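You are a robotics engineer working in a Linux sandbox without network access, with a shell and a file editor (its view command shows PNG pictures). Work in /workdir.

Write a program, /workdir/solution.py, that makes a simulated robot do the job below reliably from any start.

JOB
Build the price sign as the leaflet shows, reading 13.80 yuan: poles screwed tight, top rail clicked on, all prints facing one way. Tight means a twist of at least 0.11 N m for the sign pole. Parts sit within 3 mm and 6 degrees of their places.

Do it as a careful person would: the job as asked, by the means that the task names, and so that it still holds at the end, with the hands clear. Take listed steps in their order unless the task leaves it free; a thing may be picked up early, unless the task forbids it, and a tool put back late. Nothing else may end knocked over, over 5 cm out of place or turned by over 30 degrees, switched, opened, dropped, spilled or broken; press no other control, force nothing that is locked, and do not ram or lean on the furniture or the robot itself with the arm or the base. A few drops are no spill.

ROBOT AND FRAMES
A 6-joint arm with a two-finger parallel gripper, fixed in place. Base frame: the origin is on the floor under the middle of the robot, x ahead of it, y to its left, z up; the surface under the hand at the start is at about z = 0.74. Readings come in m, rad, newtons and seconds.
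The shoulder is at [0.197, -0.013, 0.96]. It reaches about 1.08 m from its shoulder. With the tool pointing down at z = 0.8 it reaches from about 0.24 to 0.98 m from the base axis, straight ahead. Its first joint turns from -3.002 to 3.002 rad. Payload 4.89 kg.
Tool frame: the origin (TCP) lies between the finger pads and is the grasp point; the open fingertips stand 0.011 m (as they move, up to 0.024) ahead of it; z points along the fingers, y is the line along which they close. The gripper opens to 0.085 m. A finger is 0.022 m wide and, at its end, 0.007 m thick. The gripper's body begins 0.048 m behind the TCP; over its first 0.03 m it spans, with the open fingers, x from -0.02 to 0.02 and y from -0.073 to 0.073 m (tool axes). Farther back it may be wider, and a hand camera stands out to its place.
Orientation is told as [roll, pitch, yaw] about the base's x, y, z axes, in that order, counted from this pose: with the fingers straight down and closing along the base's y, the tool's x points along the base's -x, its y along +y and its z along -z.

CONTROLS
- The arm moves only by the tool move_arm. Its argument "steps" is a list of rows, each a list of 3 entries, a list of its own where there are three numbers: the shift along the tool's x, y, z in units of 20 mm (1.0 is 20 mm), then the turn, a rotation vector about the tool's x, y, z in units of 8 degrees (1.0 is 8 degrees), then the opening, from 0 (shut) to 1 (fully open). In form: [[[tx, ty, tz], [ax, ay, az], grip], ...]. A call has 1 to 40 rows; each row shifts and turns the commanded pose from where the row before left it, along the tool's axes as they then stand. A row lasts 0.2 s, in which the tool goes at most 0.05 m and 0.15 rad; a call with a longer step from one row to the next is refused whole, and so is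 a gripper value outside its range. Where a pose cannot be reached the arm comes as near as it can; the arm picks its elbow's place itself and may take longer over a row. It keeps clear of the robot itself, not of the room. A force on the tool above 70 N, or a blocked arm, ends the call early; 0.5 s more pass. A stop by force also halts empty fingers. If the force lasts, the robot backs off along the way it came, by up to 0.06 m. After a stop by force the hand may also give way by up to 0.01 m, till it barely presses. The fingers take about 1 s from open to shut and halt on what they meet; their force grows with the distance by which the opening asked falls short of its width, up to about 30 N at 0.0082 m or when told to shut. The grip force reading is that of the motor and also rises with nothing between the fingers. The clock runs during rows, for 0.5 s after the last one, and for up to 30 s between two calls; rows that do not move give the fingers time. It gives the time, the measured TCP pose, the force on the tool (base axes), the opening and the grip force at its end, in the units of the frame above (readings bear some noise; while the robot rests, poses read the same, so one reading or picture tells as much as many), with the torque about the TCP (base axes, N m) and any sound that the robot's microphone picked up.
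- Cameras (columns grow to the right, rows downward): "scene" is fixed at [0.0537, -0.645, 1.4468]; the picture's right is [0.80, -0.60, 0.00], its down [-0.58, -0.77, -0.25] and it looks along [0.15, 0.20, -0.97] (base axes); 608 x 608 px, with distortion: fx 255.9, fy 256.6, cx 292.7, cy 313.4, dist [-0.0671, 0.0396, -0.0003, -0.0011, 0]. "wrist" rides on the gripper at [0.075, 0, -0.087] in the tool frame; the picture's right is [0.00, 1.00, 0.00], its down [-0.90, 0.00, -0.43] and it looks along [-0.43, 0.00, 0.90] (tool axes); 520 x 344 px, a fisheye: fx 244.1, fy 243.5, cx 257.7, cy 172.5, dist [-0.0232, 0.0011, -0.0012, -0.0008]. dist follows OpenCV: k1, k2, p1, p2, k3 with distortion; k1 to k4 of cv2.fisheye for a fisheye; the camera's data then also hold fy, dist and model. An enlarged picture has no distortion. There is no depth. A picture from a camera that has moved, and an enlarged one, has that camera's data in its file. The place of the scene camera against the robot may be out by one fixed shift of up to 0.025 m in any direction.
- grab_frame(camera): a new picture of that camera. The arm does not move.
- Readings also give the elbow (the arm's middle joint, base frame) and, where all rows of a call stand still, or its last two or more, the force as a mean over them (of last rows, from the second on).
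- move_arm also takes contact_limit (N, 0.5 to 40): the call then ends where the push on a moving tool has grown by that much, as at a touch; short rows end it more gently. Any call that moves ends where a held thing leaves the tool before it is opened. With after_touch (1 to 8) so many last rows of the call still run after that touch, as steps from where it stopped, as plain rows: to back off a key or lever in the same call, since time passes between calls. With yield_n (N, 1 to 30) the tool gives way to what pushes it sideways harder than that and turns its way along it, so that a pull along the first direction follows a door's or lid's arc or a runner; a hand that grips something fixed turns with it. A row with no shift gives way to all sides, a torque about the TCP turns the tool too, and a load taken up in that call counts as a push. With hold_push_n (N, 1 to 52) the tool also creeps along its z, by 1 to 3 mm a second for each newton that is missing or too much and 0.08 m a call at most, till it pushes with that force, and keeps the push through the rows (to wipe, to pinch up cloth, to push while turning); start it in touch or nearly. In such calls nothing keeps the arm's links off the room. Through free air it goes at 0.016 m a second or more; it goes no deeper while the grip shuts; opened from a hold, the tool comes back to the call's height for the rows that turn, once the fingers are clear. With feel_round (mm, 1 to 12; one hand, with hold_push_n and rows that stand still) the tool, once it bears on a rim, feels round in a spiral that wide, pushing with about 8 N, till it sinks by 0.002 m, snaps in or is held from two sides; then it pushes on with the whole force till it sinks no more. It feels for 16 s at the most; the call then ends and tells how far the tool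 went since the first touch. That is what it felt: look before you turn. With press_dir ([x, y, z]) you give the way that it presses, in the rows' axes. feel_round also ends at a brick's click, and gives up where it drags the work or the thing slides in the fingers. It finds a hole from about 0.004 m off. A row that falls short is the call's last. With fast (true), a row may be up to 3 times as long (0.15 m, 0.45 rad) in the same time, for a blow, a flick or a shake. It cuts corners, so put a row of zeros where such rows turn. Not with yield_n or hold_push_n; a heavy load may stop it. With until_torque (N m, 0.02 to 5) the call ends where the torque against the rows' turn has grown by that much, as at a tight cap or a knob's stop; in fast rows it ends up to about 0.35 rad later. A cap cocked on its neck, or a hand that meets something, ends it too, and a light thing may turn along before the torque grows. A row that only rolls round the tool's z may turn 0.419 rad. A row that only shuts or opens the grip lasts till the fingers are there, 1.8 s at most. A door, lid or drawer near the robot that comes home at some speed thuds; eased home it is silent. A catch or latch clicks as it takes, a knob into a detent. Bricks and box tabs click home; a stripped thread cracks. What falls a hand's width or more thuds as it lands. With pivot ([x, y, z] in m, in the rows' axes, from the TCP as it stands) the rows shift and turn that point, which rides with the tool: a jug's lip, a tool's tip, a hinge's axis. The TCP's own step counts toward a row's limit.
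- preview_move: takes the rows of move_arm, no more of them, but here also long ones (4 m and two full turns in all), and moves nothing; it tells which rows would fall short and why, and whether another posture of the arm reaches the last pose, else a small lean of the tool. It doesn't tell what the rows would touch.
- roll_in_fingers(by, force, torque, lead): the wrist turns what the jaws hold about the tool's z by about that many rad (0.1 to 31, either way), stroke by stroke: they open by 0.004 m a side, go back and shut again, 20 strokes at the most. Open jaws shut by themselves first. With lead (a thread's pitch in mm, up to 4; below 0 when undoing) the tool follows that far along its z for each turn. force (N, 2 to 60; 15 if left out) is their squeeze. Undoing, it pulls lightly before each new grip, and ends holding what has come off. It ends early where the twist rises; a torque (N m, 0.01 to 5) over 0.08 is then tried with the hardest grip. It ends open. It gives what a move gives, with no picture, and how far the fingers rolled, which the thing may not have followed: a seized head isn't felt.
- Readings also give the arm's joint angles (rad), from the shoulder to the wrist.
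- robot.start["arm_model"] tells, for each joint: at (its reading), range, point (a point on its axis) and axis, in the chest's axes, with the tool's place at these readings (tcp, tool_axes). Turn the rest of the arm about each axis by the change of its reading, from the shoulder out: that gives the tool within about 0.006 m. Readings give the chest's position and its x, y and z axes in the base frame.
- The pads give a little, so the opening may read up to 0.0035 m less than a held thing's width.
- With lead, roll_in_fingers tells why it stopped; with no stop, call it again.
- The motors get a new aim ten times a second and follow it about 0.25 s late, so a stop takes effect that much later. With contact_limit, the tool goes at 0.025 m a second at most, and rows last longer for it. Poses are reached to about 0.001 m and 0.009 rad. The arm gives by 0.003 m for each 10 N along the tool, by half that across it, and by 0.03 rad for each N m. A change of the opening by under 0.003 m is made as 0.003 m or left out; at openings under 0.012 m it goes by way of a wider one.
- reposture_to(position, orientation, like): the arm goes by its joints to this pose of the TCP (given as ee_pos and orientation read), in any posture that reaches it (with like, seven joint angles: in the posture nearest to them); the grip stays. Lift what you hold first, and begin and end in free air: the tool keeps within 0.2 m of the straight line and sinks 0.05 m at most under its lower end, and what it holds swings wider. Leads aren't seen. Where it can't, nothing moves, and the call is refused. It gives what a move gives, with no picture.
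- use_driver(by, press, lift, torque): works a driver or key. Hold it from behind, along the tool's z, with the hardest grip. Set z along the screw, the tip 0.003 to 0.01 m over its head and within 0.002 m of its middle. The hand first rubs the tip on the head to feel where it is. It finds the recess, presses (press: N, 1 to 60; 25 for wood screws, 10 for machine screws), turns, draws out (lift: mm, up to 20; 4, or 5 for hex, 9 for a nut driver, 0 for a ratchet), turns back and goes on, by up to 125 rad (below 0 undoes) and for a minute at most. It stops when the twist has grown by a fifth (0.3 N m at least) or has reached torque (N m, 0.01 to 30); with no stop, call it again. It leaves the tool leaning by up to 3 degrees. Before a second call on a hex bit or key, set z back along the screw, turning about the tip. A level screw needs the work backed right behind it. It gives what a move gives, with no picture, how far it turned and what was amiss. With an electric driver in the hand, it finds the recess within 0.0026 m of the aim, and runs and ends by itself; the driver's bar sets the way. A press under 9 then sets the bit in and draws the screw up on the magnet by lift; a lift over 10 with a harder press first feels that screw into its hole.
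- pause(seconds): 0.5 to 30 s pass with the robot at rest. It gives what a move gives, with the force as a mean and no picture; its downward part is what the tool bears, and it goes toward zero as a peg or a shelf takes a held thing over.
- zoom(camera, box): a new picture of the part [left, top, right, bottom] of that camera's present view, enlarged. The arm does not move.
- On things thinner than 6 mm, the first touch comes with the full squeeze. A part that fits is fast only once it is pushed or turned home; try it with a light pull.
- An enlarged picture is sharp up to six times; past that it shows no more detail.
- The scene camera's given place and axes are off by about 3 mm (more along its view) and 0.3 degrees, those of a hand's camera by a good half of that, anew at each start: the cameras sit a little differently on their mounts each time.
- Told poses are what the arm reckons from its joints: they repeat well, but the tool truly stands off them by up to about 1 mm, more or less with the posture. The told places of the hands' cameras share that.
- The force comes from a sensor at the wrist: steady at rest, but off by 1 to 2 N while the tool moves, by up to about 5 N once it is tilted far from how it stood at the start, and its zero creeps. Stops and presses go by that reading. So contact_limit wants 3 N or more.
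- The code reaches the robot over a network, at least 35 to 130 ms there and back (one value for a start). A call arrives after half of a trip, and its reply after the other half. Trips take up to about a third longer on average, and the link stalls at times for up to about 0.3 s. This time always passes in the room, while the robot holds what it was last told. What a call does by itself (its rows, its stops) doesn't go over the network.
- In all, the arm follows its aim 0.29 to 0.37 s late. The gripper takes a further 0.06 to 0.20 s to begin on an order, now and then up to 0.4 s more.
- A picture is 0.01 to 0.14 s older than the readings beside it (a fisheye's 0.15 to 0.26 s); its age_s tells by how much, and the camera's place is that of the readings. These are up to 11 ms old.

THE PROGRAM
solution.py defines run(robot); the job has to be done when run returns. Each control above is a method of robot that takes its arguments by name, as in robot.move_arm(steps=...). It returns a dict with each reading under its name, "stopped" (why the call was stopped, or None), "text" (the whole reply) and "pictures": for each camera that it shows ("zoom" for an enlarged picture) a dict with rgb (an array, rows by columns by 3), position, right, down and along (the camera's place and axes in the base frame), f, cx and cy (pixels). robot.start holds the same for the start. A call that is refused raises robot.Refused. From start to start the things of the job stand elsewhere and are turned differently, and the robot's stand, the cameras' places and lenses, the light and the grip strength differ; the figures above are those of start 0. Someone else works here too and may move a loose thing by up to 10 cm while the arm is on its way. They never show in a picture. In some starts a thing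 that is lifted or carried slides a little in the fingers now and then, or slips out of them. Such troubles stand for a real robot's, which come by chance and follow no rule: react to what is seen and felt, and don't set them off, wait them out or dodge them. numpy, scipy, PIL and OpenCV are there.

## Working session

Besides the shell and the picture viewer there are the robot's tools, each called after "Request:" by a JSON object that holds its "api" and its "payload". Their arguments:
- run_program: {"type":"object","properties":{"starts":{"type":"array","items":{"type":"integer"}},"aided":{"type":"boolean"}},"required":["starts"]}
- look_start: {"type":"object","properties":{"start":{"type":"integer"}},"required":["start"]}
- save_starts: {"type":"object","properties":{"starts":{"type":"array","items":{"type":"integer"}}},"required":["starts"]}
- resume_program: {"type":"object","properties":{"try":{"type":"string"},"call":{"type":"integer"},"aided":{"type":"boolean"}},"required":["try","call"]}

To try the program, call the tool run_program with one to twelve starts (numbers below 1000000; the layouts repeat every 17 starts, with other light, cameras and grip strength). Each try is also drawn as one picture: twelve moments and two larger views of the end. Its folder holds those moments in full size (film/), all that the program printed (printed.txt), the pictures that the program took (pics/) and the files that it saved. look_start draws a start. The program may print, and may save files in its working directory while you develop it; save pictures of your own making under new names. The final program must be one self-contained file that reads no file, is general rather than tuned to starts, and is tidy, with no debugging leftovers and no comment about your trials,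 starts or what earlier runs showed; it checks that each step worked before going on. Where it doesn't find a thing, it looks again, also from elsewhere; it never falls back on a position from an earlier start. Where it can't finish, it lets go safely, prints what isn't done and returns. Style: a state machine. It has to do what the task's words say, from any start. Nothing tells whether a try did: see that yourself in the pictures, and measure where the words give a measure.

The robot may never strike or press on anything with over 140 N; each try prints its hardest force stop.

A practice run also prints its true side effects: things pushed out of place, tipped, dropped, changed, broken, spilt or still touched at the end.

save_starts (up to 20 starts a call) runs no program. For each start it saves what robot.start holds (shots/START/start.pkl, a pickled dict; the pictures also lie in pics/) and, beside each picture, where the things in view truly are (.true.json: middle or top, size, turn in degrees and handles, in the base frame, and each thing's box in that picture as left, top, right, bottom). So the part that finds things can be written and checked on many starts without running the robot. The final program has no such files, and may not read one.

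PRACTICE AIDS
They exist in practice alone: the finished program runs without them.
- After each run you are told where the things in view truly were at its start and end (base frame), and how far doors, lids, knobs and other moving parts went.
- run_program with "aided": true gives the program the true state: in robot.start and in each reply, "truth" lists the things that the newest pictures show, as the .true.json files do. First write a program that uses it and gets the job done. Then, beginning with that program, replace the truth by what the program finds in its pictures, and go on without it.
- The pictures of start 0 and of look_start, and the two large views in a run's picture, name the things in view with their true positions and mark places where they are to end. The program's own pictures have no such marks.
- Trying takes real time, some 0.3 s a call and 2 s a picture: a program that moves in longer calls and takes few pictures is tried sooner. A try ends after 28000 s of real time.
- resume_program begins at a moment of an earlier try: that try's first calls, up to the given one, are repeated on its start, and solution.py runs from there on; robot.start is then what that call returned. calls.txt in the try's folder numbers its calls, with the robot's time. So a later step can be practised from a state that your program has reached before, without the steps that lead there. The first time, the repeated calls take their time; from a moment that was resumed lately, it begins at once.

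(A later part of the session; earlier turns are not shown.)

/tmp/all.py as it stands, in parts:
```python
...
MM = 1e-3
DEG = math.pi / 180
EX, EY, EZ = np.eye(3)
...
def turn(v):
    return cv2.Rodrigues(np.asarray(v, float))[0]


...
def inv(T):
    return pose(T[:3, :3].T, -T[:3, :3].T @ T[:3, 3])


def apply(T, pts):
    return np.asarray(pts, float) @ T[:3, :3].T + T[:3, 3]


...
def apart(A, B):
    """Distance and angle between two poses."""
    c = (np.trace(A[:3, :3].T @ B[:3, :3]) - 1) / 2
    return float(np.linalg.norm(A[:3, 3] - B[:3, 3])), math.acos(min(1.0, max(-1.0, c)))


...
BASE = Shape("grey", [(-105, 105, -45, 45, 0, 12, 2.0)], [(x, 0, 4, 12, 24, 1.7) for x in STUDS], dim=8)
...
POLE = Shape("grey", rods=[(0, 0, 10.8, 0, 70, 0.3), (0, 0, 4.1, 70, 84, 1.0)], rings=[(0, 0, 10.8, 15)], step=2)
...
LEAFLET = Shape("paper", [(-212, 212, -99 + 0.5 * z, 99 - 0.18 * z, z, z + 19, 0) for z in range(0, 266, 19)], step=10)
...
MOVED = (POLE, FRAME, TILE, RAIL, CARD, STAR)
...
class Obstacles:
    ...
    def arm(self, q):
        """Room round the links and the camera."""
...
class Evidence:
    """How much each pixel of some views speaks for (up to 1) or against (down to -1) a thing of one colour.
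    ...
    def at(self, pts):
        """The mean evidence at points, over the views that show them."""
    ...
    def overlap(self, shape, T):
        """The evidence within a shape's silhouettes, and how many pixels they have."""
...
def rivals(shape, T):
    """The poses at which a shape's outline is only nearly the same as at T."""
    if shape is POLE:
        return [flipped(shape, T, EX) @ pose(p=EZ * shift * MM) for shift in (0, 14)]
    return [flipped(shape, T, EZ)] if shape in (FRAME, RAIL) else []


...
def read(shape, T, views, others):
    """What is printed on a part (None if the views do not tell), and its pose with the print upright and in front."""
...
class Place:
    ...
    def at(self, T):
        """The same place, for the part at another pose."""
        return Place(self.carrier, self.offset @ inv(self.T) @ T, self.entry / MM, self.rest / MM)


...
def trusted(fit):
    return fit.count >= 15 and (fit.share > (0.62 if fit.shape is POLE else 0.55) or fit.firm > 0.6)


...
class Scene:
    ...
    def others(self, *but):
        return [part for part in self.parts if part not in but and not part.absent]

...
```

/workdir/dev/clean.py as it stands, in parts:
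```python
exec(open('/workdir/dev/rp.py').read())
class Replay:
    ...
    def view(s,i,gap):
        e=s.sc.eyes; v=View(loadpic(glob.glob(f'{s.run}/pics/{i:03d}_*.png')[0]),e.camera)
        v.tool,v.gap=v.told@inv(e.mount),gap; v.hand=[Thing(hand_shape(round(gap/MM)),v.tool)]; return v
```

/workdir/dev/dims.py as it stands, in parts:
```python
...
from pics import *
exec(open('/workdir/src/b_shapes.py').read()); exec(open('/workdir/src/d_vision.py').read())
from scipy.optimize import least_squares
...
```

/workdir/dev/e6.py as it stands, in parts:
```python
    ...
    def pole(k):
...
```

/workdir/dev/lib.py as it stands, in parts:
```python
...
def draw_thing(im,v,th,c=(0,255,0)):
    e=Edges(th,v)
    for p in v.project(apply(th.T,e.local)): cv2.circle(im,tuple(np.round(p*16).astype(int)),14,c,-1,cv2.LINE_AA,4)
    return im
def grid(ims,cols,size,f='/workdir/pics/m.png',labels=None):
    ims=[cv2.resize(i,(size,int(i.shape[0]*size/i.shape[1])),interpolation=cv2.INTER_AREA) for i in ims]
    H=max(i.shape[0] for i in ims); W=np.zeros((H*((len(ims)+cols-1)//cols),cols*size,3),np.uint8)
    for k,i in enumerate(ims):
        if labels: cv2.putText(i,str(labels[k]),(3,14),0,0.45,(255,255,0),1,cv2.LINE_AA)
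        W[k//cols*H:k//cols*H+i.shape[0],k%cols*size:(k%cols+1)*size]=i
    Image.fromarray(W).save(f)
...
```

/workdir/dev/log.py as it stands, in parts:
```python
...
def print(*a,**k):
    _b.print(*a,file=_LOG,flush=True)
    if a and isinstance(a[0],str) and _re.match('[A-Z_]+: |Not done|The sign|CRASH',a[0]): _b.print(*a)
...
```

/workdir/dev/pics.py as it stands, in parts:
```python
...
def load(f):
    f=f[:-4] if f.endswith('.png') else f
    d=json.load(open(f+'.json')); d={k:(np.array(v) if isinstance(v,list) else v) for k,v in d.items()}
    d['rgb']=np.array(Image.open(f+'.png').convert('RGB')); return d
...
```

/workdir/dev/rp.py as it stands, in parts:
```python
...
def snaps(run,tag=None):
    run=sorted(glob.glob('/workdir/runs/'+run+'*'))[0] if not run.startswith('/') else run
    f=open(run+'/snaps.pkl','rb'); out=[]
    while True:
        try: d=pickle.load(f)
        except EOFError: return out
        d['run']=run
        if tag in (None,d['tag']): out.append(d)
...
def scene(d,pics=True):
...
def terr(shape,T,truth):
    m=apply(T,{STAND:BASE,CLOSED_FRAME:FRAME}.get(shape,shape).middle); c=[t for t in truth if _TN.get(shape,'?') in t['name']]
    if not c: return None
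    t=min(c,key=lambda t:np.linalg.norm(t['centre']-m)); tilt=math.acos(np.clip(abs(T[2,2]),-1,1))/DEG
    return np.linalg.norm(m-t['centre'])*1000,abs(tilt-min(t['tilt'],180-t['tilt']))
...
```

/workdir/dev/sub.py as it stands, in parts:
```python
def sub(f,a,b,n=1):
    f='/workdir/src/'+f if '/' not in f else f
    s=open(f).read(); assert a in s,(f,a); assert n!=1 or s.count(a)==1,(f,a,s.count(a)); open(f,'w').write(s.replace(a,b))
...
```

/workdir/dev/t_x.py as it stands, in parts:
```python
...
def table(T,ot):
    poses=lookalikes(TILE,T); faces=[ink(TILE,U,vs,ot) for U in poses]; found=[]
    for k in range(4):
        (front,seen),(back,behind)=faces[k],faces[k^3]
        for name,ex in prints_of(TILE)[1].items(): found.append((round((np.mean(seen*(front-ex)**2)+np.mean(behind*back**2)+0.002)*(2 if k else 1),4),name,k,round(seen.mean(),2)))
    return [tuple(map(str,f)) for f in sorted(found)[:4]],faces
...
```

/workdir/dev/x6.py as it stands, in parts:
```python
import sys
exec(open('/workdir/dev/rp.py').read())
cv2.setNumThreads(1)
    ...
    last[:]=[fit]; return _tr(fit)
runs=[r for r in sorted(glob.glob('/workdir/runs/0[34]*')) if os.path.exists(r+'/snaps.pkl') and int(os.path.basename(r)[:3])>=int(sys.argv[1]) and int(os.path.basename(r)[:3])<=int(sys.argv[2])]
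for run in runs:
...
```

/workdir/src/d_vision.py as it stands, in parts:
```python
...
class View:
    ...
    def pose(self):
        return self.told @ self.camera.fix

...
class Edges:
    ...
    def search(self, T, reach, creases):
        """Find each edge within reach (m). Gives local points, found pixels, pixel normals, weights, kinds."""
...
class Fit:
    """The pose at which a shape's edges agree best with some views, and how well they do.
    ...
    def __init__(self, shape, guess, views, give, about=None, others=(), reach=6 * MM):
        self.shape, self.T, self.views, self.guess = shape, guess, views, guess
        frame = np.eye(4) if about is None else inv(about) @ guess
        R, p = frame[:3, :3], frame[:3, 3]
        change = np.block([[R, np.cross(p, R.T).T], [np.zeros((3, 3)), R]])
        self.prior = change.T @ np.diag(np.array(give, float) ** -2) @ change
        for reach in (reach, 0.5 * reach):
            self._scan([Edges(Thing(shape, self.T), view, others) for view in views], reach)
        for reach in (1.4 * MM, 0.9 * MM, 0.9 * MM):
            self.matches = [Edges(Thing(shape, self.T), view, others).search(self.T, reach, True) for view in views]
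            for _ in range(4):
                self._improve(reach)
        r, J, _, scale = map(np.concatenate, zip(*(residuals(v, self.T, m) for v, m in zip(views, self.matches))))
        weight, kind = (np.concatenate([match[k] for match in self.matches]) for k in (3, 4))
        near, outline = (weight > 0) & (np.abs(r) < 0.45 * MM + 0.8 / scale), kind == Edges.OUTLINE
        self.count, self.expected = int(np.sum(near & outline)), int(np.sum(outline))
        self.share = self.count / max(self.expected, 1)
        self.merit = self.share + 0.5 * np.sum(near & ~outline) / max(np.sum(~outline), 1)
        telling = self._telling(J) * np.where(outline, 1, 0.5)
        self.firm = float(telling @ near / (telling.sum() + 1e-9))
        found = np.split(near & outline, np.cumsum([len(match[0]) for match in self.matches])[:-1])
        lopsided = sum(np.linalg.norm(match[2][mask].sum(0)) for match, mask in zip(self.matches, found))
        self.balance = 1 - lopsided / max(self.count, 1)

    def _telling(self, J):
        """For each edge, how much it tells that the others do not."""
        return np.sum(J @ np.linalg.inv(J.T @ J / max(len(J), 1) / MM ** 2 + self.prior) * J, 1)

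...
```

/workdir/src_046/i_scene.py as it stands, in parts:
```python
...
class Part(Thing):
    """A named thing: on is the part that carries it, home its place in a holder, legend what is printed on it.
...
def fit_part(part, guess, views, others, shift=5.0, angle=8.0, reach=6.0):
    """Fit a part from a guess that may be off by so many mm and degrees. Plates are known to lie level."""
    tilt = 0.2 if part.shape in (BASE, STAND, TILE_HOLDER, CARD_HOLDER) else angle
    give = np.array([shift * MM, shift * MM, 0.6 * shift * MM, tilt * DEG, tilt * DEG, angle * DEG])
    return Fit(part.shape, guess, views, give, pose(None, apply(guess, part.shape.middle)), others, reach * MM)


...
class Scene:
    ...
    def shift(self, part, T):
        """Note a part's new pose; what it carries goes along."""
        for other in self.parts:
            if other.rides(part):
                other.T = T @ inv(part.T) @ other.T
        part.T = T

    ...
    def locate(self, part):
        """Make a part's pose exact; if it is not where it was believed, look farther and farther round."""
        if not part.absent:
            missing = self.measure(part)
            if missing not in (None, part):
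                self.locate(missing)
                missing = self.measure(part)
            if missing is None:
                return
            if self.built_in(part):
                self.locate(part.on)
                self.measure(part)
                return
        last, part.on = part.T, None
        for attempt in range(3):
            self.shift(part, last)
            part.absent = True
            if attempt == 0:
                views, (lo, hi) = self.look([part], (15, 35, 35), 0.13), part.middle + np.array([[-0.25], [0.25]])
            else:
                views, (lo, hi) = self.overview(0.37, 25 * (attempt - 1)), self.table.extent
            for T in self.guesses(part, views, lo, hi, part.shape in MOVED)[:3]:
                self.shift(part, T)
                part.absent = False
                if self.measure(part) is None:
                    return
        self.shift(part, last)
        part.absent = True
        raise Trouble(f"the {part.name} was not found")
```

```bash
cd /workdir && cp src_046/d_vision.py src/d_vision.py && python - <<'EOF'
import sys; sys.path.insert(0,'/workdir/dev')
from sub import *
sub('d_vision.py','''        self.share = self.count / max(self.expected, 1)
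        self.merit = self.share + 0.5 * np.sum(near & ~outline) / max(np.sum(~outline), 1)
        telling = self._telling(J) * np.where(outline, 1, 0.5)
        self.firm = float(telling @ near / (telling.sum() + 1e-9))
''','''        credit = near * (self._two_sided(near & outline) if shape is POLE else 1.0)
        self.share = float(credit @ outline / max(self.expected, 1))
        self.merit = self.share + 0.5 * credit @ ~outline / max(np.sum(~outline), 1)
        telling = self._telling(J) * np.where(outline, 1, 0.5)
        self.firm = float(telling @ credit / (telling.sum() + 1e-9))

    def _two_sided(self, found):
        """How far the found edges face each other, from 0 to 1: any straight edge would pass for one side of a pole."""
        masks = np.split(found, np.cumsum([len(match[0]) for match in self.matches])[:-1])
        lopsided = sum(np.linalg.norm(match[2][mask].sum(0)) for match, mask in zip(self.matches, masks))
        return min(1.0, 2 - 2 * lopsided / max(self.count, 1))
''')
sub('i_scene.py','''part.shape in MOVED)[:3]:
                self.shift(part, T)''','''part.shape in MOVED)[:3 + attempt]:
                self.shift(part, T)''')
EOF
cat > dev/x7.py <<'EOF'
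exec(open('/workdir/dev/clean.py').read())
R=Replay('046_start92',92)
sc=R.sc
print([(p.name,np.round(p.middle*1000)) for p in sc.parts if p.on is None])
found=[p for p in sc.parts if p.shape is not POLE]
for k in range(2):
    gs=Evidence(R.sharp,'grey',found,sc.table).search(POLE,*sc.table.extent)
    for T,filled in gs:
        fs=[fit_part(Part('p',POLE,T),U,R.sharp,found) for U in [T]+rivals(POLE,T)]
        print(k,np.round(apply(T,POLE.middle)*1000),'%.2f'%filled,[(round(f.merit,2),f.count) for f in fs])
    found.append([p for p in sc.parts if p.shape is POLE][0])
ims=[]
for v in R.sharp:
    im=v.rgb.copy()
    for p in sc.parts:
        if p.shape in(POLE,BASE,LEAFLET): draw_thing(im,v,p)
    ims.append(im)
grid(ims,3,520)
EOF
python dev/x7.py; python - <<'EOF'
import json
for t in json.load(open('/workdir/shots/92/pics/000_scene.true.json')):
    print(t) if 'pole' in str(t) else None
EOF
```

```text
cal 0.9444444444444444
[('leaflet', array([465., 839., 873.])), ('tile holder', array([181., 489., 754.])), ('card holder', array([781., 517., 756.])), ('frame', array([769., 622., 784.])), ('top rail', array([866., 385., 751.])), ('base', array([507., 585., 753.])), ('pole', array([833., 667., 752.])), ('pole', array([408., 346., 752.]))]
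0 [407. 345. 751.] 0.50 [(np.float64(1.06), 148), (np.float64(0.81), 109), (np.float64(0.68), 99)]
0 [406. 338. 751.] 0.45 [(np.float64(0.38), 84), (np.float64(0.37), 78), (np.float64(0.93), 129)]
0 [838. 665. 751.] 0.47 [(np.float64(1.03), 87), (np.float64(0.93), 72), (np.float64(0.92), 83)]
0 [832. 666. 751.] 0.45 [(np.float64(0.92), 72), (np.float64(1.17), 91), (np.float64(0.93), 73)]
0 [833. 655. 751.] 0.32 [(np.float64(0.62), 43), (np.float64(0.66), 36), (np.float64(0.7), 52)]
1 [407. 345. 751.] 0.50 [(np.float64(1.06), 148), (np.float64(0.81), 109), (np.float64(0.68), 99)]
1 [406. 338. 751.] 0.45 [(np.float64(0.38), 84), (np.float64(0.37), 78), (np.float64(0.93), 129)]
1 [826. 646. 782.] 0.37 [(np.float64(1.03), 66), (np.float64(0.91), 55), (np.float64(0.78), 43)]
1 [400. 328. 782.] 0.28 [(np.float64(0.56), 50), (np.float64(0.33), 27), (np.float64(0.49), 36)]
1 [832. 651. 751.] 0.06 [(np.float64(0.53), 13), (np.float64(0.76), 26), (np.float64(0.61), 19)]
```

```bash
cd /workdir && dev/lg 046_start94 210 | awk '/Done: click/{f=1} f' | head -120
```

```text
Done: click on the top rail.
== find call 522 t 1088
 fit 88 settle CARD_HOLDER OK 0.94 0.91 383 [-0. 0.3 -0. ] [-0. -0.1 0.1] 
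 fit 89 settle CARD OK 0.92 0.91 212 [-0.4 0.5 0.3] [ 0.6 -0.1 0.1] ERR [-0.3 0.1 -0.9] tilt 1/0
 read name 
== plan call 530 t 1102
 plan name card rough=False w=4 open=[22, 22] goal=True carrier=frame z=[-0.3 0. -1. ] p=[ 6.3 0. 59.6]
== take call 530 t 1102
 fit 90 approach CARD OK 0.99 0.99 144 [ 0.2 -0.1 -0.1] [-0.5 -0.1 -0.1] ERR [-0.1 0.3 -1. ] tilt 0/0
 [537] mv{6, cl7} [0.5686, -0.1054, 0.8105]; F[0.4, -0.7, -0.8]; gap 0.0217
== place call 539 t 1120
 fit 91 inspect CARD OK 0.97 0.98 76 [ 0.1 0.2 -0. ] [ 0. 0.5 -0.1] ERR! [ 1.5 -0.2 4.3] tilt 0/0
 fit 92 line_up CLOSED_FRAME OK 0.93 0.87 155 [-0.1 0.3 0. ] [-0.1 -0.2 0. ] ERR [ 0.5 -0.3 -0.7] tilt 0/0
 height 18.4 off [-0.8 -0.7]
 [547] mv{12, cl4} [0.5977, 0.153, 0.9734]; F[0.2, -0.6, 0.9]; gap 0.0042; TOUCH 9
 height 6.2 off [-0.9 -0.5]
 [548] mv{5, push8} [0.5977, 0.1526, 0.9727]; F[-0.8, -1.2, 7.3]; gap 0.0042
 height 5.7 off [-0.8 -0.6]
 [550] mv{6, cl4} [0.5976, 0.1527, 0.9731]; F[0.4, -0.5, 0.8]; gap 0.0042; TOUCH 3
 height 5.9 off [-0.7 -0.4]
 [551] mv{5, push8, feel_round: 3} [0.5965, 0.1511, 0.9726]; F[3.0, 2.2, 5.5]; gap 0.0042; went [-0.0011, -0.0015, -0.0001]
 height 5.4 off [ 1.4 -0.2]
 [553] mv{6, cl4} [0.5965, 0.151, 0.9726]; F[1.5, 0.2, -0.7]; gap 0.0042; TOUCH 3
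 height 5.4 off [ 1.4 -0.2]
 fit 93 inspect CARD OK 0.97 0.98 73 [-0.3 0. 0. ] [ 0. 0.6 -0. ] ERR! [ 1.4 -0.1 3.6] tilt 0/1
 fit 94 line_up CLOSED_FRAME OK 0.93 0.87 149 [ 0.8 -0. -0. ] [ 0. -0.1 -0.2] ERR [-0.1 -0.1 -0.7] tilt 0/0
 height 18.5 off [-0.1 -0.4]
 [560] mv{12, cl4} [0.5971, 0.1521, 0.9732]; F[0.3, 0.2, 1.0]; gap 0.0042; TOUCH 9
 height 6.0 off [-0.2 -0.2]
 [561] mv{5, push8} [0.5975, 0.1521, 0.9726]; F[-0.8, -1.7, 7.0]; gap 0.0042
 height 5.9 off [-0.8 -0.3]
 [563] mv{6, cl4} [0.5976, 0.1522, 0.973]; F[1.0, -0.5, 0.3]; gap 0.0042; TOUCH 3
 height 5.8 off [-0.6 -0. ]
 [564] mv{5, push8, feel_round: 3} [0.5972, 0.154, 0.9729]; F[-1.6, -4.0, 8.1]; gap 0.0042; went [0.0, 0.0013, 0.0001]
 height 5.6 off [-1.6 -1.8]
 [566] mv{6, cl4} [0.5972, 0.1545, 0.973]; F[-1.0, -2.7, 1.1]; gap 0.0042; TOUCH 3
 height 5.7 off [-1.6 -1.7]
 fit 95 inspect CARD OK 0.98 0.98 103 [-0.5 0.2 0.5] [ 0.1 0.7 -0. ] ERR! [1.6 0.2 4.8] tilt 0/0
 fit 96 line_up CLOSED_FRAME OK 0.94 0.86 152 [-1. 0.1 0.2] [ 0. -0. 0.6] ERR [ 0.3 -0.3 -0.5] tilt 0/0
 height 18.1 off [-1.2 -0. ]
 [573] mv{12, cl4} [0.5985, 0.1539, 0.9841]; F[0.5, -1.1, 0.9]; gap 0.0042; TOUCH 3
 height 17.1 off [-0.9 -0.1]
 [574] mv{5, push8} [0.5977, 0.1542, 0.9785]; F[0.4, 0.2, -0.6]; gap 0.0042
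 height 7.2 off [-0.3 -0.8]
 [576] mv{7, cl4} [0.5979, 0.1539, 0.9736]; F[-0.1, -1.1, -0.2]; gap 0.0042; TOUCH 3
 height 6.6 off [-0.5 -0.6]
 [577] mv{5, push8, feel_round: 3} [0.5989, 0.1544, 0.9731]; F[-2.2, -3.8, 5.3]; gap 0.0042; went [0.0012, 0.0009, 0.0005]
 height 6.1 off [-1.5 0.2]
 [579] mv{6, cl4} [0.5985, 0.1541, 0.9733]; F[-0.7, -1.5, 0.0]; gap 0.0042; TOUCH 3
 height 6.3 off [-1. -0.]
PLACE: the name card does not go into its place
== recover call 580 t 1225
 fit 97 inspect CARD OK 1.00 1.00 69 [-0.2 -0.1 -0.6] [0. 0.1 0.1] ERR! [0.6 0. 3.6] tilt 0/1
 fit 98 settle STAND OK 1.00 0.89 186 [-0. 0.1 -0.2] [-0. -0. 0.1] ERR [ 0.5 0.1 -1.7] tilt 0/0
 fit 99 settle CLOSED_FRAME OK 0.97 0.94 506 [ 0.1 -0.3 0.4] [-0.2 -0.1 -0. ] ERR [ 0.3 -0.3 -1.4] tilt 0/0
== plan call 591 t 1239
 plan name card rough=False w=4 open=[22] goal=True carrier=frame z=[-0.2 -0. -1. ] p=[ 5.3 -0.1 59.9]
== place call 591 t 1239
 fit 100 inspect CARD OK 0.98 0.99 103 [0.1 0.1 0.3] [ 0. 0.1 -0.1] ERR! [0.9 0.6 3.5] tilt 0/1
 fit 101 line_up CLOSED_FRAME OK 0.95 0.91 212 [-0.1 0.3 0. ] [ 0.2 -0.1 -0.1] ERR [ 0.1 -0.2 -1.3] tilt 0/0
 height 18.2 off [-0.4 -1.5]
 [599] mv{12, cl4} [0.5982, 0.1539, 0.9829]; F[0.5, -1.1, -1.2]; gap 0.0042; TOUCH 4
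 height 15.4 off [-0.3 -0.7]
 [600] mv{5, push8} [0.5979, 0.1534, 0.9726]; F[-0.6, -2.5, 9.0]; gap 0.0042
 height 5.5 off [-0.5 -0.7]
 [602] mv{6, cl4} [0.598, 0.1535, 0.973]; F[0.6, -0.6, 0.4]; gap 0.0042; TOUCH 3
 height 5.6 off [-0.3 -0.7]
 [603] mv{5, push8, feel_round: 3} [0.5972, 0.1545, 0.9726]; F[-0.5, -3.8, 8.3]; gap 0.0042; went [-0.0008, 0.0009, 0.0]
 height 5.3 off [-0.4 -2.8]
 [605] mv{6, cl4} [0.5968, 0.1547, 0.9729]; F[-0.1, -2.6, 0.1]; gap 0.0042; TOUCH 3
 height 5.4 off [-0.3 -2.3]
 fit 102 inspect CARD OK 0.97 0.98 99 [-0.1 -0.1 0.4] [-0.1 0.4 -0. ] ERR! [1.3 0.1 4.6] tilt 0/1
 fit 103 line_up CLOSED_FRAME OK 0.93 0.91 208 [ 0.2 -0.4 0. ] [ 0. 0. -0.2] ERR [ 0.3 -0.6 -0.3] tilt 0/0
 height 18.2 off [-0.7 -0.8]
 [612] mv{12, cl4} [0.5982, 0.1549, 0.9844]; F[0.0, -0.7, -0.1]; gap 0.0042; TOUCH 3
 height 17.2 off [-0.5 -0.7]
 [613] mv{5, push8} [0.5985, 0.1546, 0.9748]; F[0.5, -0.1, -0.7]; gap 0.0042
 height 6.3 off [-0.4 0.1]
 [615] mv{6, cl4} [0.5985, 0.1542, 0.9735]; F[-1.2, -2.0, 0.8]; gap 0.0042; TOUCH 3
 height 6.3 off [-0.6 -0.1]
 [616] mv{5, push8, feel_round: 3} [0.5968, 0.1543, 0.9725]; F[1.8, -0.9, 8.6]; gap 0.0042; went [-0.0013, 0.0004, -0.0003]
 height 5.5 off [ 0.2 -2. ]
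 [618] mv{6, cl4} [0.5965, 0.1543, 0.9725]; F[1.6, -0.8, 0.4]; gap 0.0042; TOUCH 3
 height 5.4 off [ 0.2 -1.4]
 fit 104 inspect CARD OK 0.99 0.99 98 [-0.4 0. 0.4] [ 0. 0.6 -0. ] ERR! [0.8 0.7 4.2] tilt 0/1
 fit 105 line_up CLOSED_FRAME OK 0.96 0.89 150 [0. 0.6 0.1] [ 0. 0. -0.3] ERR [ 0.3 -0.1 -0.3] tilt 0/0
 height 18.2 off [-0.7 -0.9]
 [625] mv{12, cl4} [0.5986, 0.154, 0.9832]; F[0.9, -0.6, -0.9]; gap 0.0042; TOUCH 3
 height 16.2 off [-0.1 -0.7]
 [626] mv{5, push8} [0.5987, 0.1539, 0.9724]; F[-0.8, -2.3, 8.0]; gap 0.0042
 height 6.1 off [-0.4 -1. ]
 [628] mv{6, cl4} [0.5986, 0.1535, 0.9729]; F[1.0, -0.7, 1.0]; gap 0.0042; TOUCH 3
 height 6.0 off [-0.3 -0.5]
 [629] mv{5, push8, feel_round: 3} [0.5991, 0.1541, 0.9727]; F[-2.7, -4.2, 9.3]; gap 0.0042; went [0.0006, 0.0004, 0.0]
 height 5.8 off [-1.1 -0.9]
 [631] mv{6, cl4} [0.5993, 0.1546, 0.9729]; F[-0.5, -2.4, 1.1]; gap 0.0042; TOUCH 3
 height 5.9 off [-0.9 -0.8]
PLACE: the name card does not go into its place
== recover call 632 t 1345
 fit 106 inspect CARD OK 0.98 1.00 60 [-0.5 0. -0.6] [0. 0.4 0.1] ERR! [1.2 0.1 3.8] tilt 0/0
 fit 107 settle STAND OK 1.00 0.96 299 [0.1 0. 0.4] [-0. 0. -0.1] ERR [ 0.5 0.1 -1.3] tilt 0/0
 fit 108 settle CLOSED_FRAME OK 0.98 0.93 428 [-0.3 -0.5 -0.2] [-0.1 0.3 0.1] ERR [ 0.4 -0.4 -0. ] tilt 0/0
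== plan call 643 t 1360
 plan name card rough=True w=4 open=[22] goal=False carrier=card holder z=[-0.2 -0. -1. ] p=[ 4.8 -0.2 59.6]
== place call 643 t 1360
 fit 109 inspect CARD OK 0.95 0.98 53 [-1.3 0. -0.6] [ 0. 0.8 -0. ] ERR! [1. 0.9 8.9] tilt 1/0
 fit 110 line_up CARD_HOLDER OK 0.86 0.86 108 [-0.3 0.1 -0.2] [ 0.2 -0.3 0.1] 
 height 17.2 off [-0.9 -0.5]
 [651] mv{12, cl4} [0.5683, -0.1049, 0.8217]; F[0.9, -0.3, 0.5]; gap 0.0042; TOUCH 6
 height 10.9 off [-0.2 0.3]
 [652] mv{5, push8} [0.5685, -0.1049, 0.821]; F[0.5, -0.8, 7.6]; gap 0.0042
 height 10.2 off [-0.9 0.2]
 [654] mv{9, cl4} [0.5679, -0.1044, 0.8209]; F[0.4, -0.1, -0.1]; gap 0.0042; TOUCH 3
 height 10.1 off [-1. -0.1]
 [655] mv{5, push8, feel_round: 3} [0.5698, -0.1032, 0.8205]; F[-3.2, 3.2, 9.4]; gap 0.0042; went [0.0018, 0.0012, -0.0004]
 height 9.7 off [-0.7 2.9]
 [657] mv{8, cl4} [0.5708, -0.1042, 0.8205]; F[1.1, -0.1, -0.6]; gap 0.0042; TOUCH 2
 height 9.7 off [-0.7 2.7]
 fit 111 inspect CARD OK 0.95 0.92 52 [-0.4 -0. -0.6] [0. 0.4 0. ] ERR! [0.7 0.9 7.7] tilt 0/0
 fit 112 line_up CARD_HOLDER OK 0.84 0.84 149 [-0.7 1.2 0. ] [ 0. -0.2 0.1] 
```

```bash
cd /workdir && for r in runs/04[456]_*; do grep -B3 "has shifted" $r/log.txt | grep -E "fit .* inspect|shifted" | sed "s|^|$(basename $r) |" | cut -c1-190; done
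```

```text
045_start79       fit 69 inspect TILE OK 0.95 0.56 70 [-0.5  0.3  0.3] [-0.   0.6 -0.2] ERR [0.  0.9 1.5] tilt 1/1
045_start79       fit 70 inspect TILE OK 1.00 1.00 68 [6.7 0.6 2. ] [ 0.3 -9.  -0.1] ERR [-0.4  0.9  0.5] tilt 11/1
045_start79 PLACE: the tile has shifted in the fingers
046_start83       fit 115 inspect STAR BAD 0.30 0.23 21 [ 0.8 -0.1  0. ] [-0.2 -0.2 -0.2] ERR! [ 7.6 -1.8 22.4] tilt 0/23
046_start83       fit 116 inspect STAR OK 0.80 0.45 66 [ 3.9  2.8 -4.2] [ 1.9 -1.4  0.6] ERR! [-0.9 -0.   6.8] tilt 19/23
046_start83 PLACE: the starburst has shifted in the fingers
046_start86       fit 85 inspect RAIL OK 0.67 0.67 97 [ 0.  -0.  -0.1] [ 0.1 -0.  -0. ] ERR [-0.7  0.6  0.5] tilt 0/1
046_start86       fit 86 inspect RAIL OK 0.67 0.67 97 [ 0.  -0.  -0.1] [ 0.1 -0.  -0. ] ERR [-0.7  0.6  0.5] tilt 0/1
046_start86       fit 87 inspect RAIL OK 0.89 0.71 177 [  0.3  -5.1 -11.5] [-1.5 -0.5  0.2] ERR! [ -0.6  -3.7 -11.1] tilt 1/1
046_start86 PLACE: the top rail has shifted in the fingers
046_start87       fit 75 inspect RAIL OK 0.89 0.71 91 [0.6 0.5 0. ] [-0.  -0.   0.4] ERR! [ 5.6 -3.8 -0.8] tilt 90/90
046_start87       fit 76 inspect RAIL OK 0.89 0.71 91 [0.6 0.5 0. ] [-0.  -0.   0.4] ERR! [ 5.6 -3.8 -0.8] tilt 90/90
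046_start87       fit 77 inspect RAIL OK 0.89 0.71 91 [0.6 0.5 0. ] [-0.  -0.   0.4] ERR! [ 5.6 -3.8 -0.8] tilt 90/90
046_start87 PLACE: the top rail has shifted in the fingers
046_start89       fit 90 inspect RAIL OK 0.79 0.49 116 [ 0. -0.  0.] [0.2 0.  0. ] ERR [-0.  -1.9  0.5] tilt 90/90
046_start89       fit 91 inspect RAIL OK 0.79 0.49 116 [ 0. -0.  0.] [0.2 0.  0. ] ERR [-0.  -1.9  0.5] tilt 90/90
046_start89       fit 92 inspect RAIL OK 0.67 0.70 114 [ 4.  -0.7  0.2] [ 0.3  0.1 17.8] ERR! [-4.2 -4.6  0.7] tilt 90/90
046_start89 PLACE: the top rail has shifted in the fingers
046_start89       fit 104 inspect RAIL OK 0.68 0.68 100 [0.  0.1 0.4] [-0.2 -0.1  0. ] ERR [-0.2 -0.3 -0.8] tilt 0/0
046_start89       fit 105 inspect RAIL OK 0.68 0.68 100 [0.  0.1 0.4] [-0.2 -0.1  0. ] ERR [-0.2 -0.3 -0.8] tilt 0/0
046_start89       fit 106 inspect RAIL OK 0.90 0.70 183 [ 0.2  0.7 -7.5] [-2.  -0.5  0.1] ERR! [ -0.3  -4.7 -12. ] tilt 2/0
046_start89 PLACE: the top rail has shifted in the fingers
046_start91       fit 81 inspect RAIL OK 0.65 0.68 98 [0.1 0.2 0.3] [ 0.1 -0.2 -0. ] ERR [ 0.2  0.3 -1.3] tilt 0/0
046_start91       fit 82 inspect RAIL OK 0.65 0.68 98 [0.1 0.2 0.3] [ 0.1 -0.2 -0. ] ERR [ 0.2  0.3 -1.3] tilt 0/0
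046_start91       fit 83 inspect RAIL OK 0.86 0.74 176 [  0.  -11.3  -3.7] [-12.6  -0.2   0.2] ERR! [  0.   -4.  -15.2] tilt 4/0
046_start91 PLACE: the top rail has shifted in the fingers
046_start91       fit 89 inspect RAIL OK 0.82 0.64 119 [-0.2  0.7  1. ] [ 1.4  0.3 -0.2] ERR! [  0.6  -5.2 -13.9] tilt 1/1
046_start91       fit 90 inspect RAIL OK 0.82 0.64 119 [-0.2  0.7  1. ] [ 1.4  0.3 -0.2] ERR! [  0.6  -5.2 -13.9] tilt 1/1
046_start91       fit 91 inspect RAIL OK 0.76 0.77 114 [ 0.2  5.6 14.1] [ 1.   0.1 -0.2] ERR [ 0.9  0.2 -0.9] tilt 1/1
046_start91 PLACE: the top rail has shifted in the fingers
```

```bash
cd /workdir && cat dev/fm.py; dev/lg 046_start86 200 | grep -A45 -B14 -m1 "has shifted" | head -70; python dev/fm.py 046_start86 520 2 85 87
```

```text
import sys,glob,cv2,numpy as np
run=sorted(glob.glob('/workdir/runs/'+sys.argv[1]+'*'))[0]; size=int(sys.argv[2]); cols=int(sys.argv[3]); ims=[]
for a in sys.argv[4:]:
    if a[0]=='p': f=glob.glob(f'{run}/pics/{int(a[1:]):03d}_*.png')[0]
    elif a[0]=='m': f=sorted(glob.glob(f'{run}/film/*.png'))[int(a[1:])]
    else: f=(glob.glob(f'{run}/f{int(a):03d}.jpg')+glob.glob(f'{run}/*/f{int(a):03d}.jpg'))[0]
    im=cv2.imread(f); n=max(1,im.shape[1]//im.shape[0]) if a[0] not in 'pm' else 1
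    for x in np.array_split(im,n,1):
        x=cv2.resize(x,(size,size*x.shape[0]//x.shape[1]),interpolation=cv2.INTER_AREA); cv2.putText(x,a,(3,16),0,0.55,(0,255,255),2); ims.append(x)
W=np.zeros((size*((len(ims)+cols-1)//cols),size*cols,3),np.uint8)
for k,x in enumerate(ims): W[k//cols*size:k//cols*size+x.shape[0],k%cols*size:(k%cols+1)*size]=x[:size]
cv2.imwrite('/workdir/pics/m.png',W)
 [461] mv{5, cl4} [0.3566, 0.5535, 0.7714]; F[0.7, 0.2, 0.0]; gap 0.0228; TOUCH 5
 height -0.8 off [-0.4 -0.8]
== find call 463 t 977
 fit 82 settle RAIL OK 0.92 0.87 464 [0.1 1. 0.3] [3.7 0.3 0.2] ERR [-0.6 -0.9 -0. ] tilt 94/90
== plan call 471 t 987
 plan top rail rough=True w=18 open=[36, 36] goal=False carrier=None z=[ 0. -0.8 -0.6] p=[92. 17. 36.]
== take call 471 t 987
 fit 83 approach RAIL OK 0.98 0.95 171 [-0.1 -1.7 -0.3] [-3.6 0.1 -0.1] ERR [-0.5 -1. -0.4] tilt 90/90
 [478] mv{7, cl7} [0.2647, 0.5764, 0.7672]; F[0.2, 1.1, 0.3]; gap 0.036
 fit 84 inspect RAIL OK 0.91 0.90 132 [-0.2 0.3 0.1] [-1.1 0.4 0.1] ERR [-0.1 -0.5 0.8] tilt 89/90
== place call 482 t 1007
 fit 85 inspect RAIL OK 0.67 0.67 97 [ 0. -0. -0.1] [ 0.1 -0. -0. ] ERR [-0.7 0.6 0.5] tilt 0/1
 fit 86 inspect RAIL OK 0.67 0.67 97 [ 0. -0. -0.1] [ 0.1 -0. -0. ] ERR [-0.7 0.6 0.5] tilt 0/1
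 fit 87 inspect RAIL OK 0.89 0.71 177 [ 0.3 -5.1 -11.5] [-1.5 -0.5 0.2] ERR! [ -0.6 -3.7 -11.1] tilt 1/1
PLACE: the top rail has shifted in the fingers
== recover call 488 t 1020
 fit 88 inspect RAIL OK 0.91 0.77 182 [ 0.3 -0.2 -0.9] [ 0.4 -0.3 0.1] ERR! [ -0.6 -4.2 -12.1] tilt 1/1
 fit 89 settle STAND OK 0.89 0.89 223 [ 0.5 -0.6 1.5] [-0.1 -0.1 -0. ] ERR [ 0.1 -0.7 0.6] tilt 0/0
 fit 90 settle FRAME OK 0.94 0.88 352 [-0.1 0.3 -0.8] [ 0.1 0. -0. ] ERR [-0.8 -0.1 0.5] tilt 0/0
== plan call 497 t 1039
 plan top rail rough=True w=18 open=[36] goal=False carrier=None z=[-0. -0.8 -0.6] p=[92.2 19.8 48.3]
== place call 497 t 1039
 fit 91 inspect RAIL OK 0.86 0.70 119 [-0. -0.1 0.7] [-0.6 0. 0. ] ERR! [ -0.3 -3.9 -11.1] tilt 1/2
 fit 92 inspect RAIL OK 0.86 0.70 119 [-0. -0.1 0.7] [-0.6 0. 0. ] ERR! [ -0.3 -3.9 -11.1] tilt 1/2
 fit 93 inspect RAIL OK 0.86 0.70 119 [-0. -0.1 0.7] [-0.6 0. 0. ] ERR! [ -0.3 -3.9 -11.1] tilt 1/2
 height 5.2 off [0.1 0.6]
 [506] mv{5, cl4} [-0.0354, 0.506, 0.7836]; F[0.1, 1.7, -0.1]; gap 0.0182
 height -4.1 off [0.2 0.2]
== find call 508 t 1071
 fit 94 settle RAIL OK 0.96 0.92 383 [-0.3 3.9 3. ] [-1.2 -0.1 -1.1] ERR [-0.5 0.8 -0.8] tilt 1/0
== plan call 516 t 1080
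 plan top rail rough=False w=12 open=[30, 30] goal=True carrier=frame z=[ 0. 0. -1.] p=[ 0. 0. 36.5]
== take call 516 t 1080
 fit 95 approach RAIL OK 0.99 0.97 169 [ 0.2 -0.9 -0. ] [ 0.4 -0.1 -0.1] ERR [-0.6 0.4 0.3] tilt 0/0
 [523] mv{7, cl7} [-0.1117, 0.5596, 0.7763]; F[0.5, 0.6, 0.7]; gap 0.03
== place call 525 t 1095
 fit 96 inspect RAIL OK 0.97 0.91 73 [-0.3 -0. -0.2] [0.2 0.4 0.1] ERR [ 0.2 -0.1 -1.3] tilt 1/0
 fit 97 line_up FRAME OK 0.96 0.90 109 [-0.2 0.3 -0.5] [0.1 0.1 0. ] ERR [-0.9 0.2 -0. ] tilt 0/0
 height 14.3 off [ 0.9 -0.4]
 [533] mv{11, cl4} [0.4218, 0.7652, 0.935]; F[1.4, 0.3, 0.1]; gap 0.0129; TOUCH 10
 height 0.7 off [0.5 0. ]
== click call 533 t 1110
 [534] mv{5, push20} [0.4218, 0.7655, 0.9346]; F[1.0, -1.3, 20.0]; gap 0.0129
 [536] mv{5, push35} [0.4219, 0.7649, 0.9336]; F[-1.6, -3.8, 33.7]; gap 0.0129; heard: snap
== check call 539 t 1120
 fit 98 settle FRAME OK 1.00 0.95 226 [ 0.1 -0.4 0.5] [-0.2 -0.1 -0.2] ERR [0.1 0.2 0.5] tilt 0/0
 fit 99 settle RAIL OK 0.99 0.91 229 [-0.1 -0.1 -0.7] [ 0.2 -0. 0.1] ERR [-0. 0.2 -0.3] tilt 0/0
 error top rail 0.1 0.7 0.2°
Done: click on the top rail.
== find call 547 t 1130
 fit 100 settle CARD_HOLDER OK 0.84 0.86 292 [-0.5 0.3 1.2] [-0. -0.2 -0. ] 
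 fit 101 settle CARD OK 0.95 0.93 175 [-0.4 0.1 0.6] [ 0.8 -0.1 0.1] ERR [-0.3 0.1 -0.6] tilt 1/0
 read name 
== plan call 555 t 1144
 plan name card rough=False w=4 open=[22, 22] goal=True carrier=frame z=[ 0.3 0. -1. ] p=[-6.3 0. 59.6]
== take call 555 t 1144
 fit 102 approach CARD OK 1.00 1.00 156 [ 0.3 -0.4 0.1] [-0.5 0.2 0. ] ERR [ 0. -0.2 -0.5] tilt 0/0
 [562] mv{6, cl7} [0.6346, 0.6247, 0.8114]; F[0.6, 0.4, 1.0]; gap 0.0208
== place call 564 t 1159
 fit 103 inspect CARD OK 1.00 1.00 65 [ 0.1 -0.1 0. ] [ 0. -0.2 0. ] ERR [-0.7 0.4 -0.1] tilt 0/0
```

View /workdir/pics/m.png

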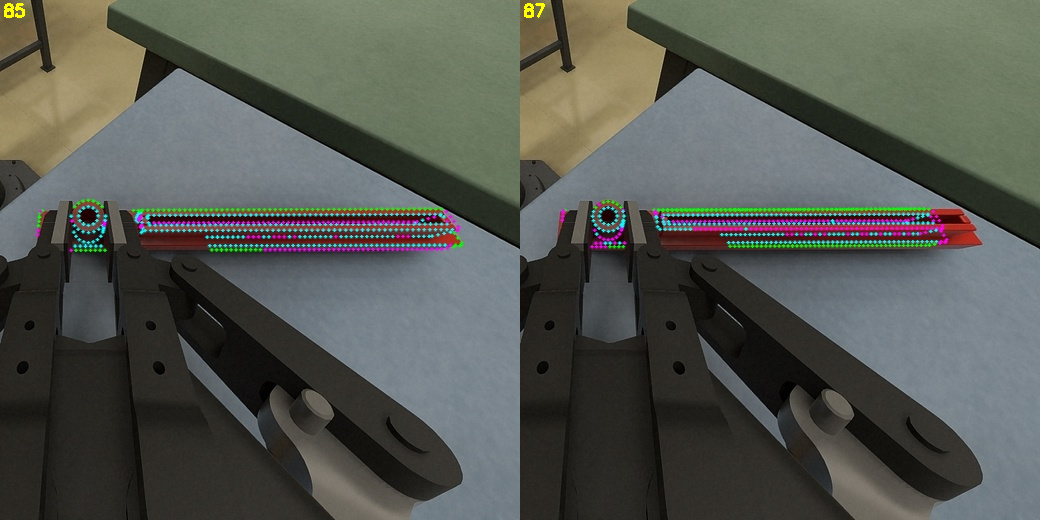

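```bash
cd /workdir && cat > dev/x8.py <<'EOF'
import sys
exec(open('/workdir/dev/rp.py').read())
cv2.setNumThreads(1)
out=[]
runs=[r for r in sorted(glob.glob('/workdir/runs/0[34]*')) if os.path.exists(r+'/snaps.pkl') and int(os.path.basename(r)[:3]) in map(int,sys.argv[2:])]
for run in runs:
    for d in snaps(run,'inspect'):
        if not d['views'] or not d['load']: continue
        try: sc=scene(d)
        except Exception as e: print('exc',run,repr(e)); continue
        load=sc.arm.load; others=sc.others(); view=sc.views[0]; view.load=[]
        def fitted(view, slide, swing, give, askew=0.5):
            pads = view.tool @ at(0, 0, 12)
            down = -pads[2, :3] * (1, 0, 1)
            move = pose(turn(EY * swing * DEG), (down * slide[0] + np.cross(down, EY) * slide[1]) * MM)
            give = (give * MM, 0.4 * MM, give * MM, askew * DEG, 2 * give * DEG, askew * DEG)
            guess, reach = pads @ move @ inv(pads) @ view.tool @ load.T, max(5 * MM, askew * DEG * load.shape.radius)
            return Fit(load.shape, guess, [view], give, pads, others, reach)
        fit=fitted(view,(0,0),0,1.5); rec=dict(run=os.path.basename(run),nf=d['nf'],shape=d['load'][0])
        fits=[fit]
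        if fit.share < 0.85 or fit.firm < 0.75:
            fits += [fitted(view, slide, swing, 4) for slide in ((0, 0), (7, 0), (14, 0), (3, 6), (3, -6)) for swing in (0, 9, -9, 20, -20)]
            fits += [fitted(view, (0, 0), 0, 2, askew) for askew in (3, 6) if not trusted(fit)]
        ev=Evidence([view],load.shape.colour,others,sc.table) if len(fits)>1 else None
        rec['c']=[dict(share=f.share,merit=f.merit,firm=f.firm,count=f.count,exp=f.expected,ov=ev and ev.overlap(f.shape,f.T),err=terr(f.shape,f.T,view_truth),move=apart(inv(view.tool)@f.T,load.T),ok=trusted(f)) for f in fits for view_truth in [d['views'][0][4]]]
        out.append(rec)
    pickle.dump(out,open(sys.argv[1],'wb'))
print('done')
EOF
(python dev/x8.py /tmp/i1.pkl 46 45 > /tmp/p1.txt 2>&1 &) ; timeout 570 python dev/x8.py /tmp/i2.pkl 44 40 > /tmp/p2.txt 2>&1; cat /tmp/p1.txt /tmp/p2.txt
```

```text
done
done
```

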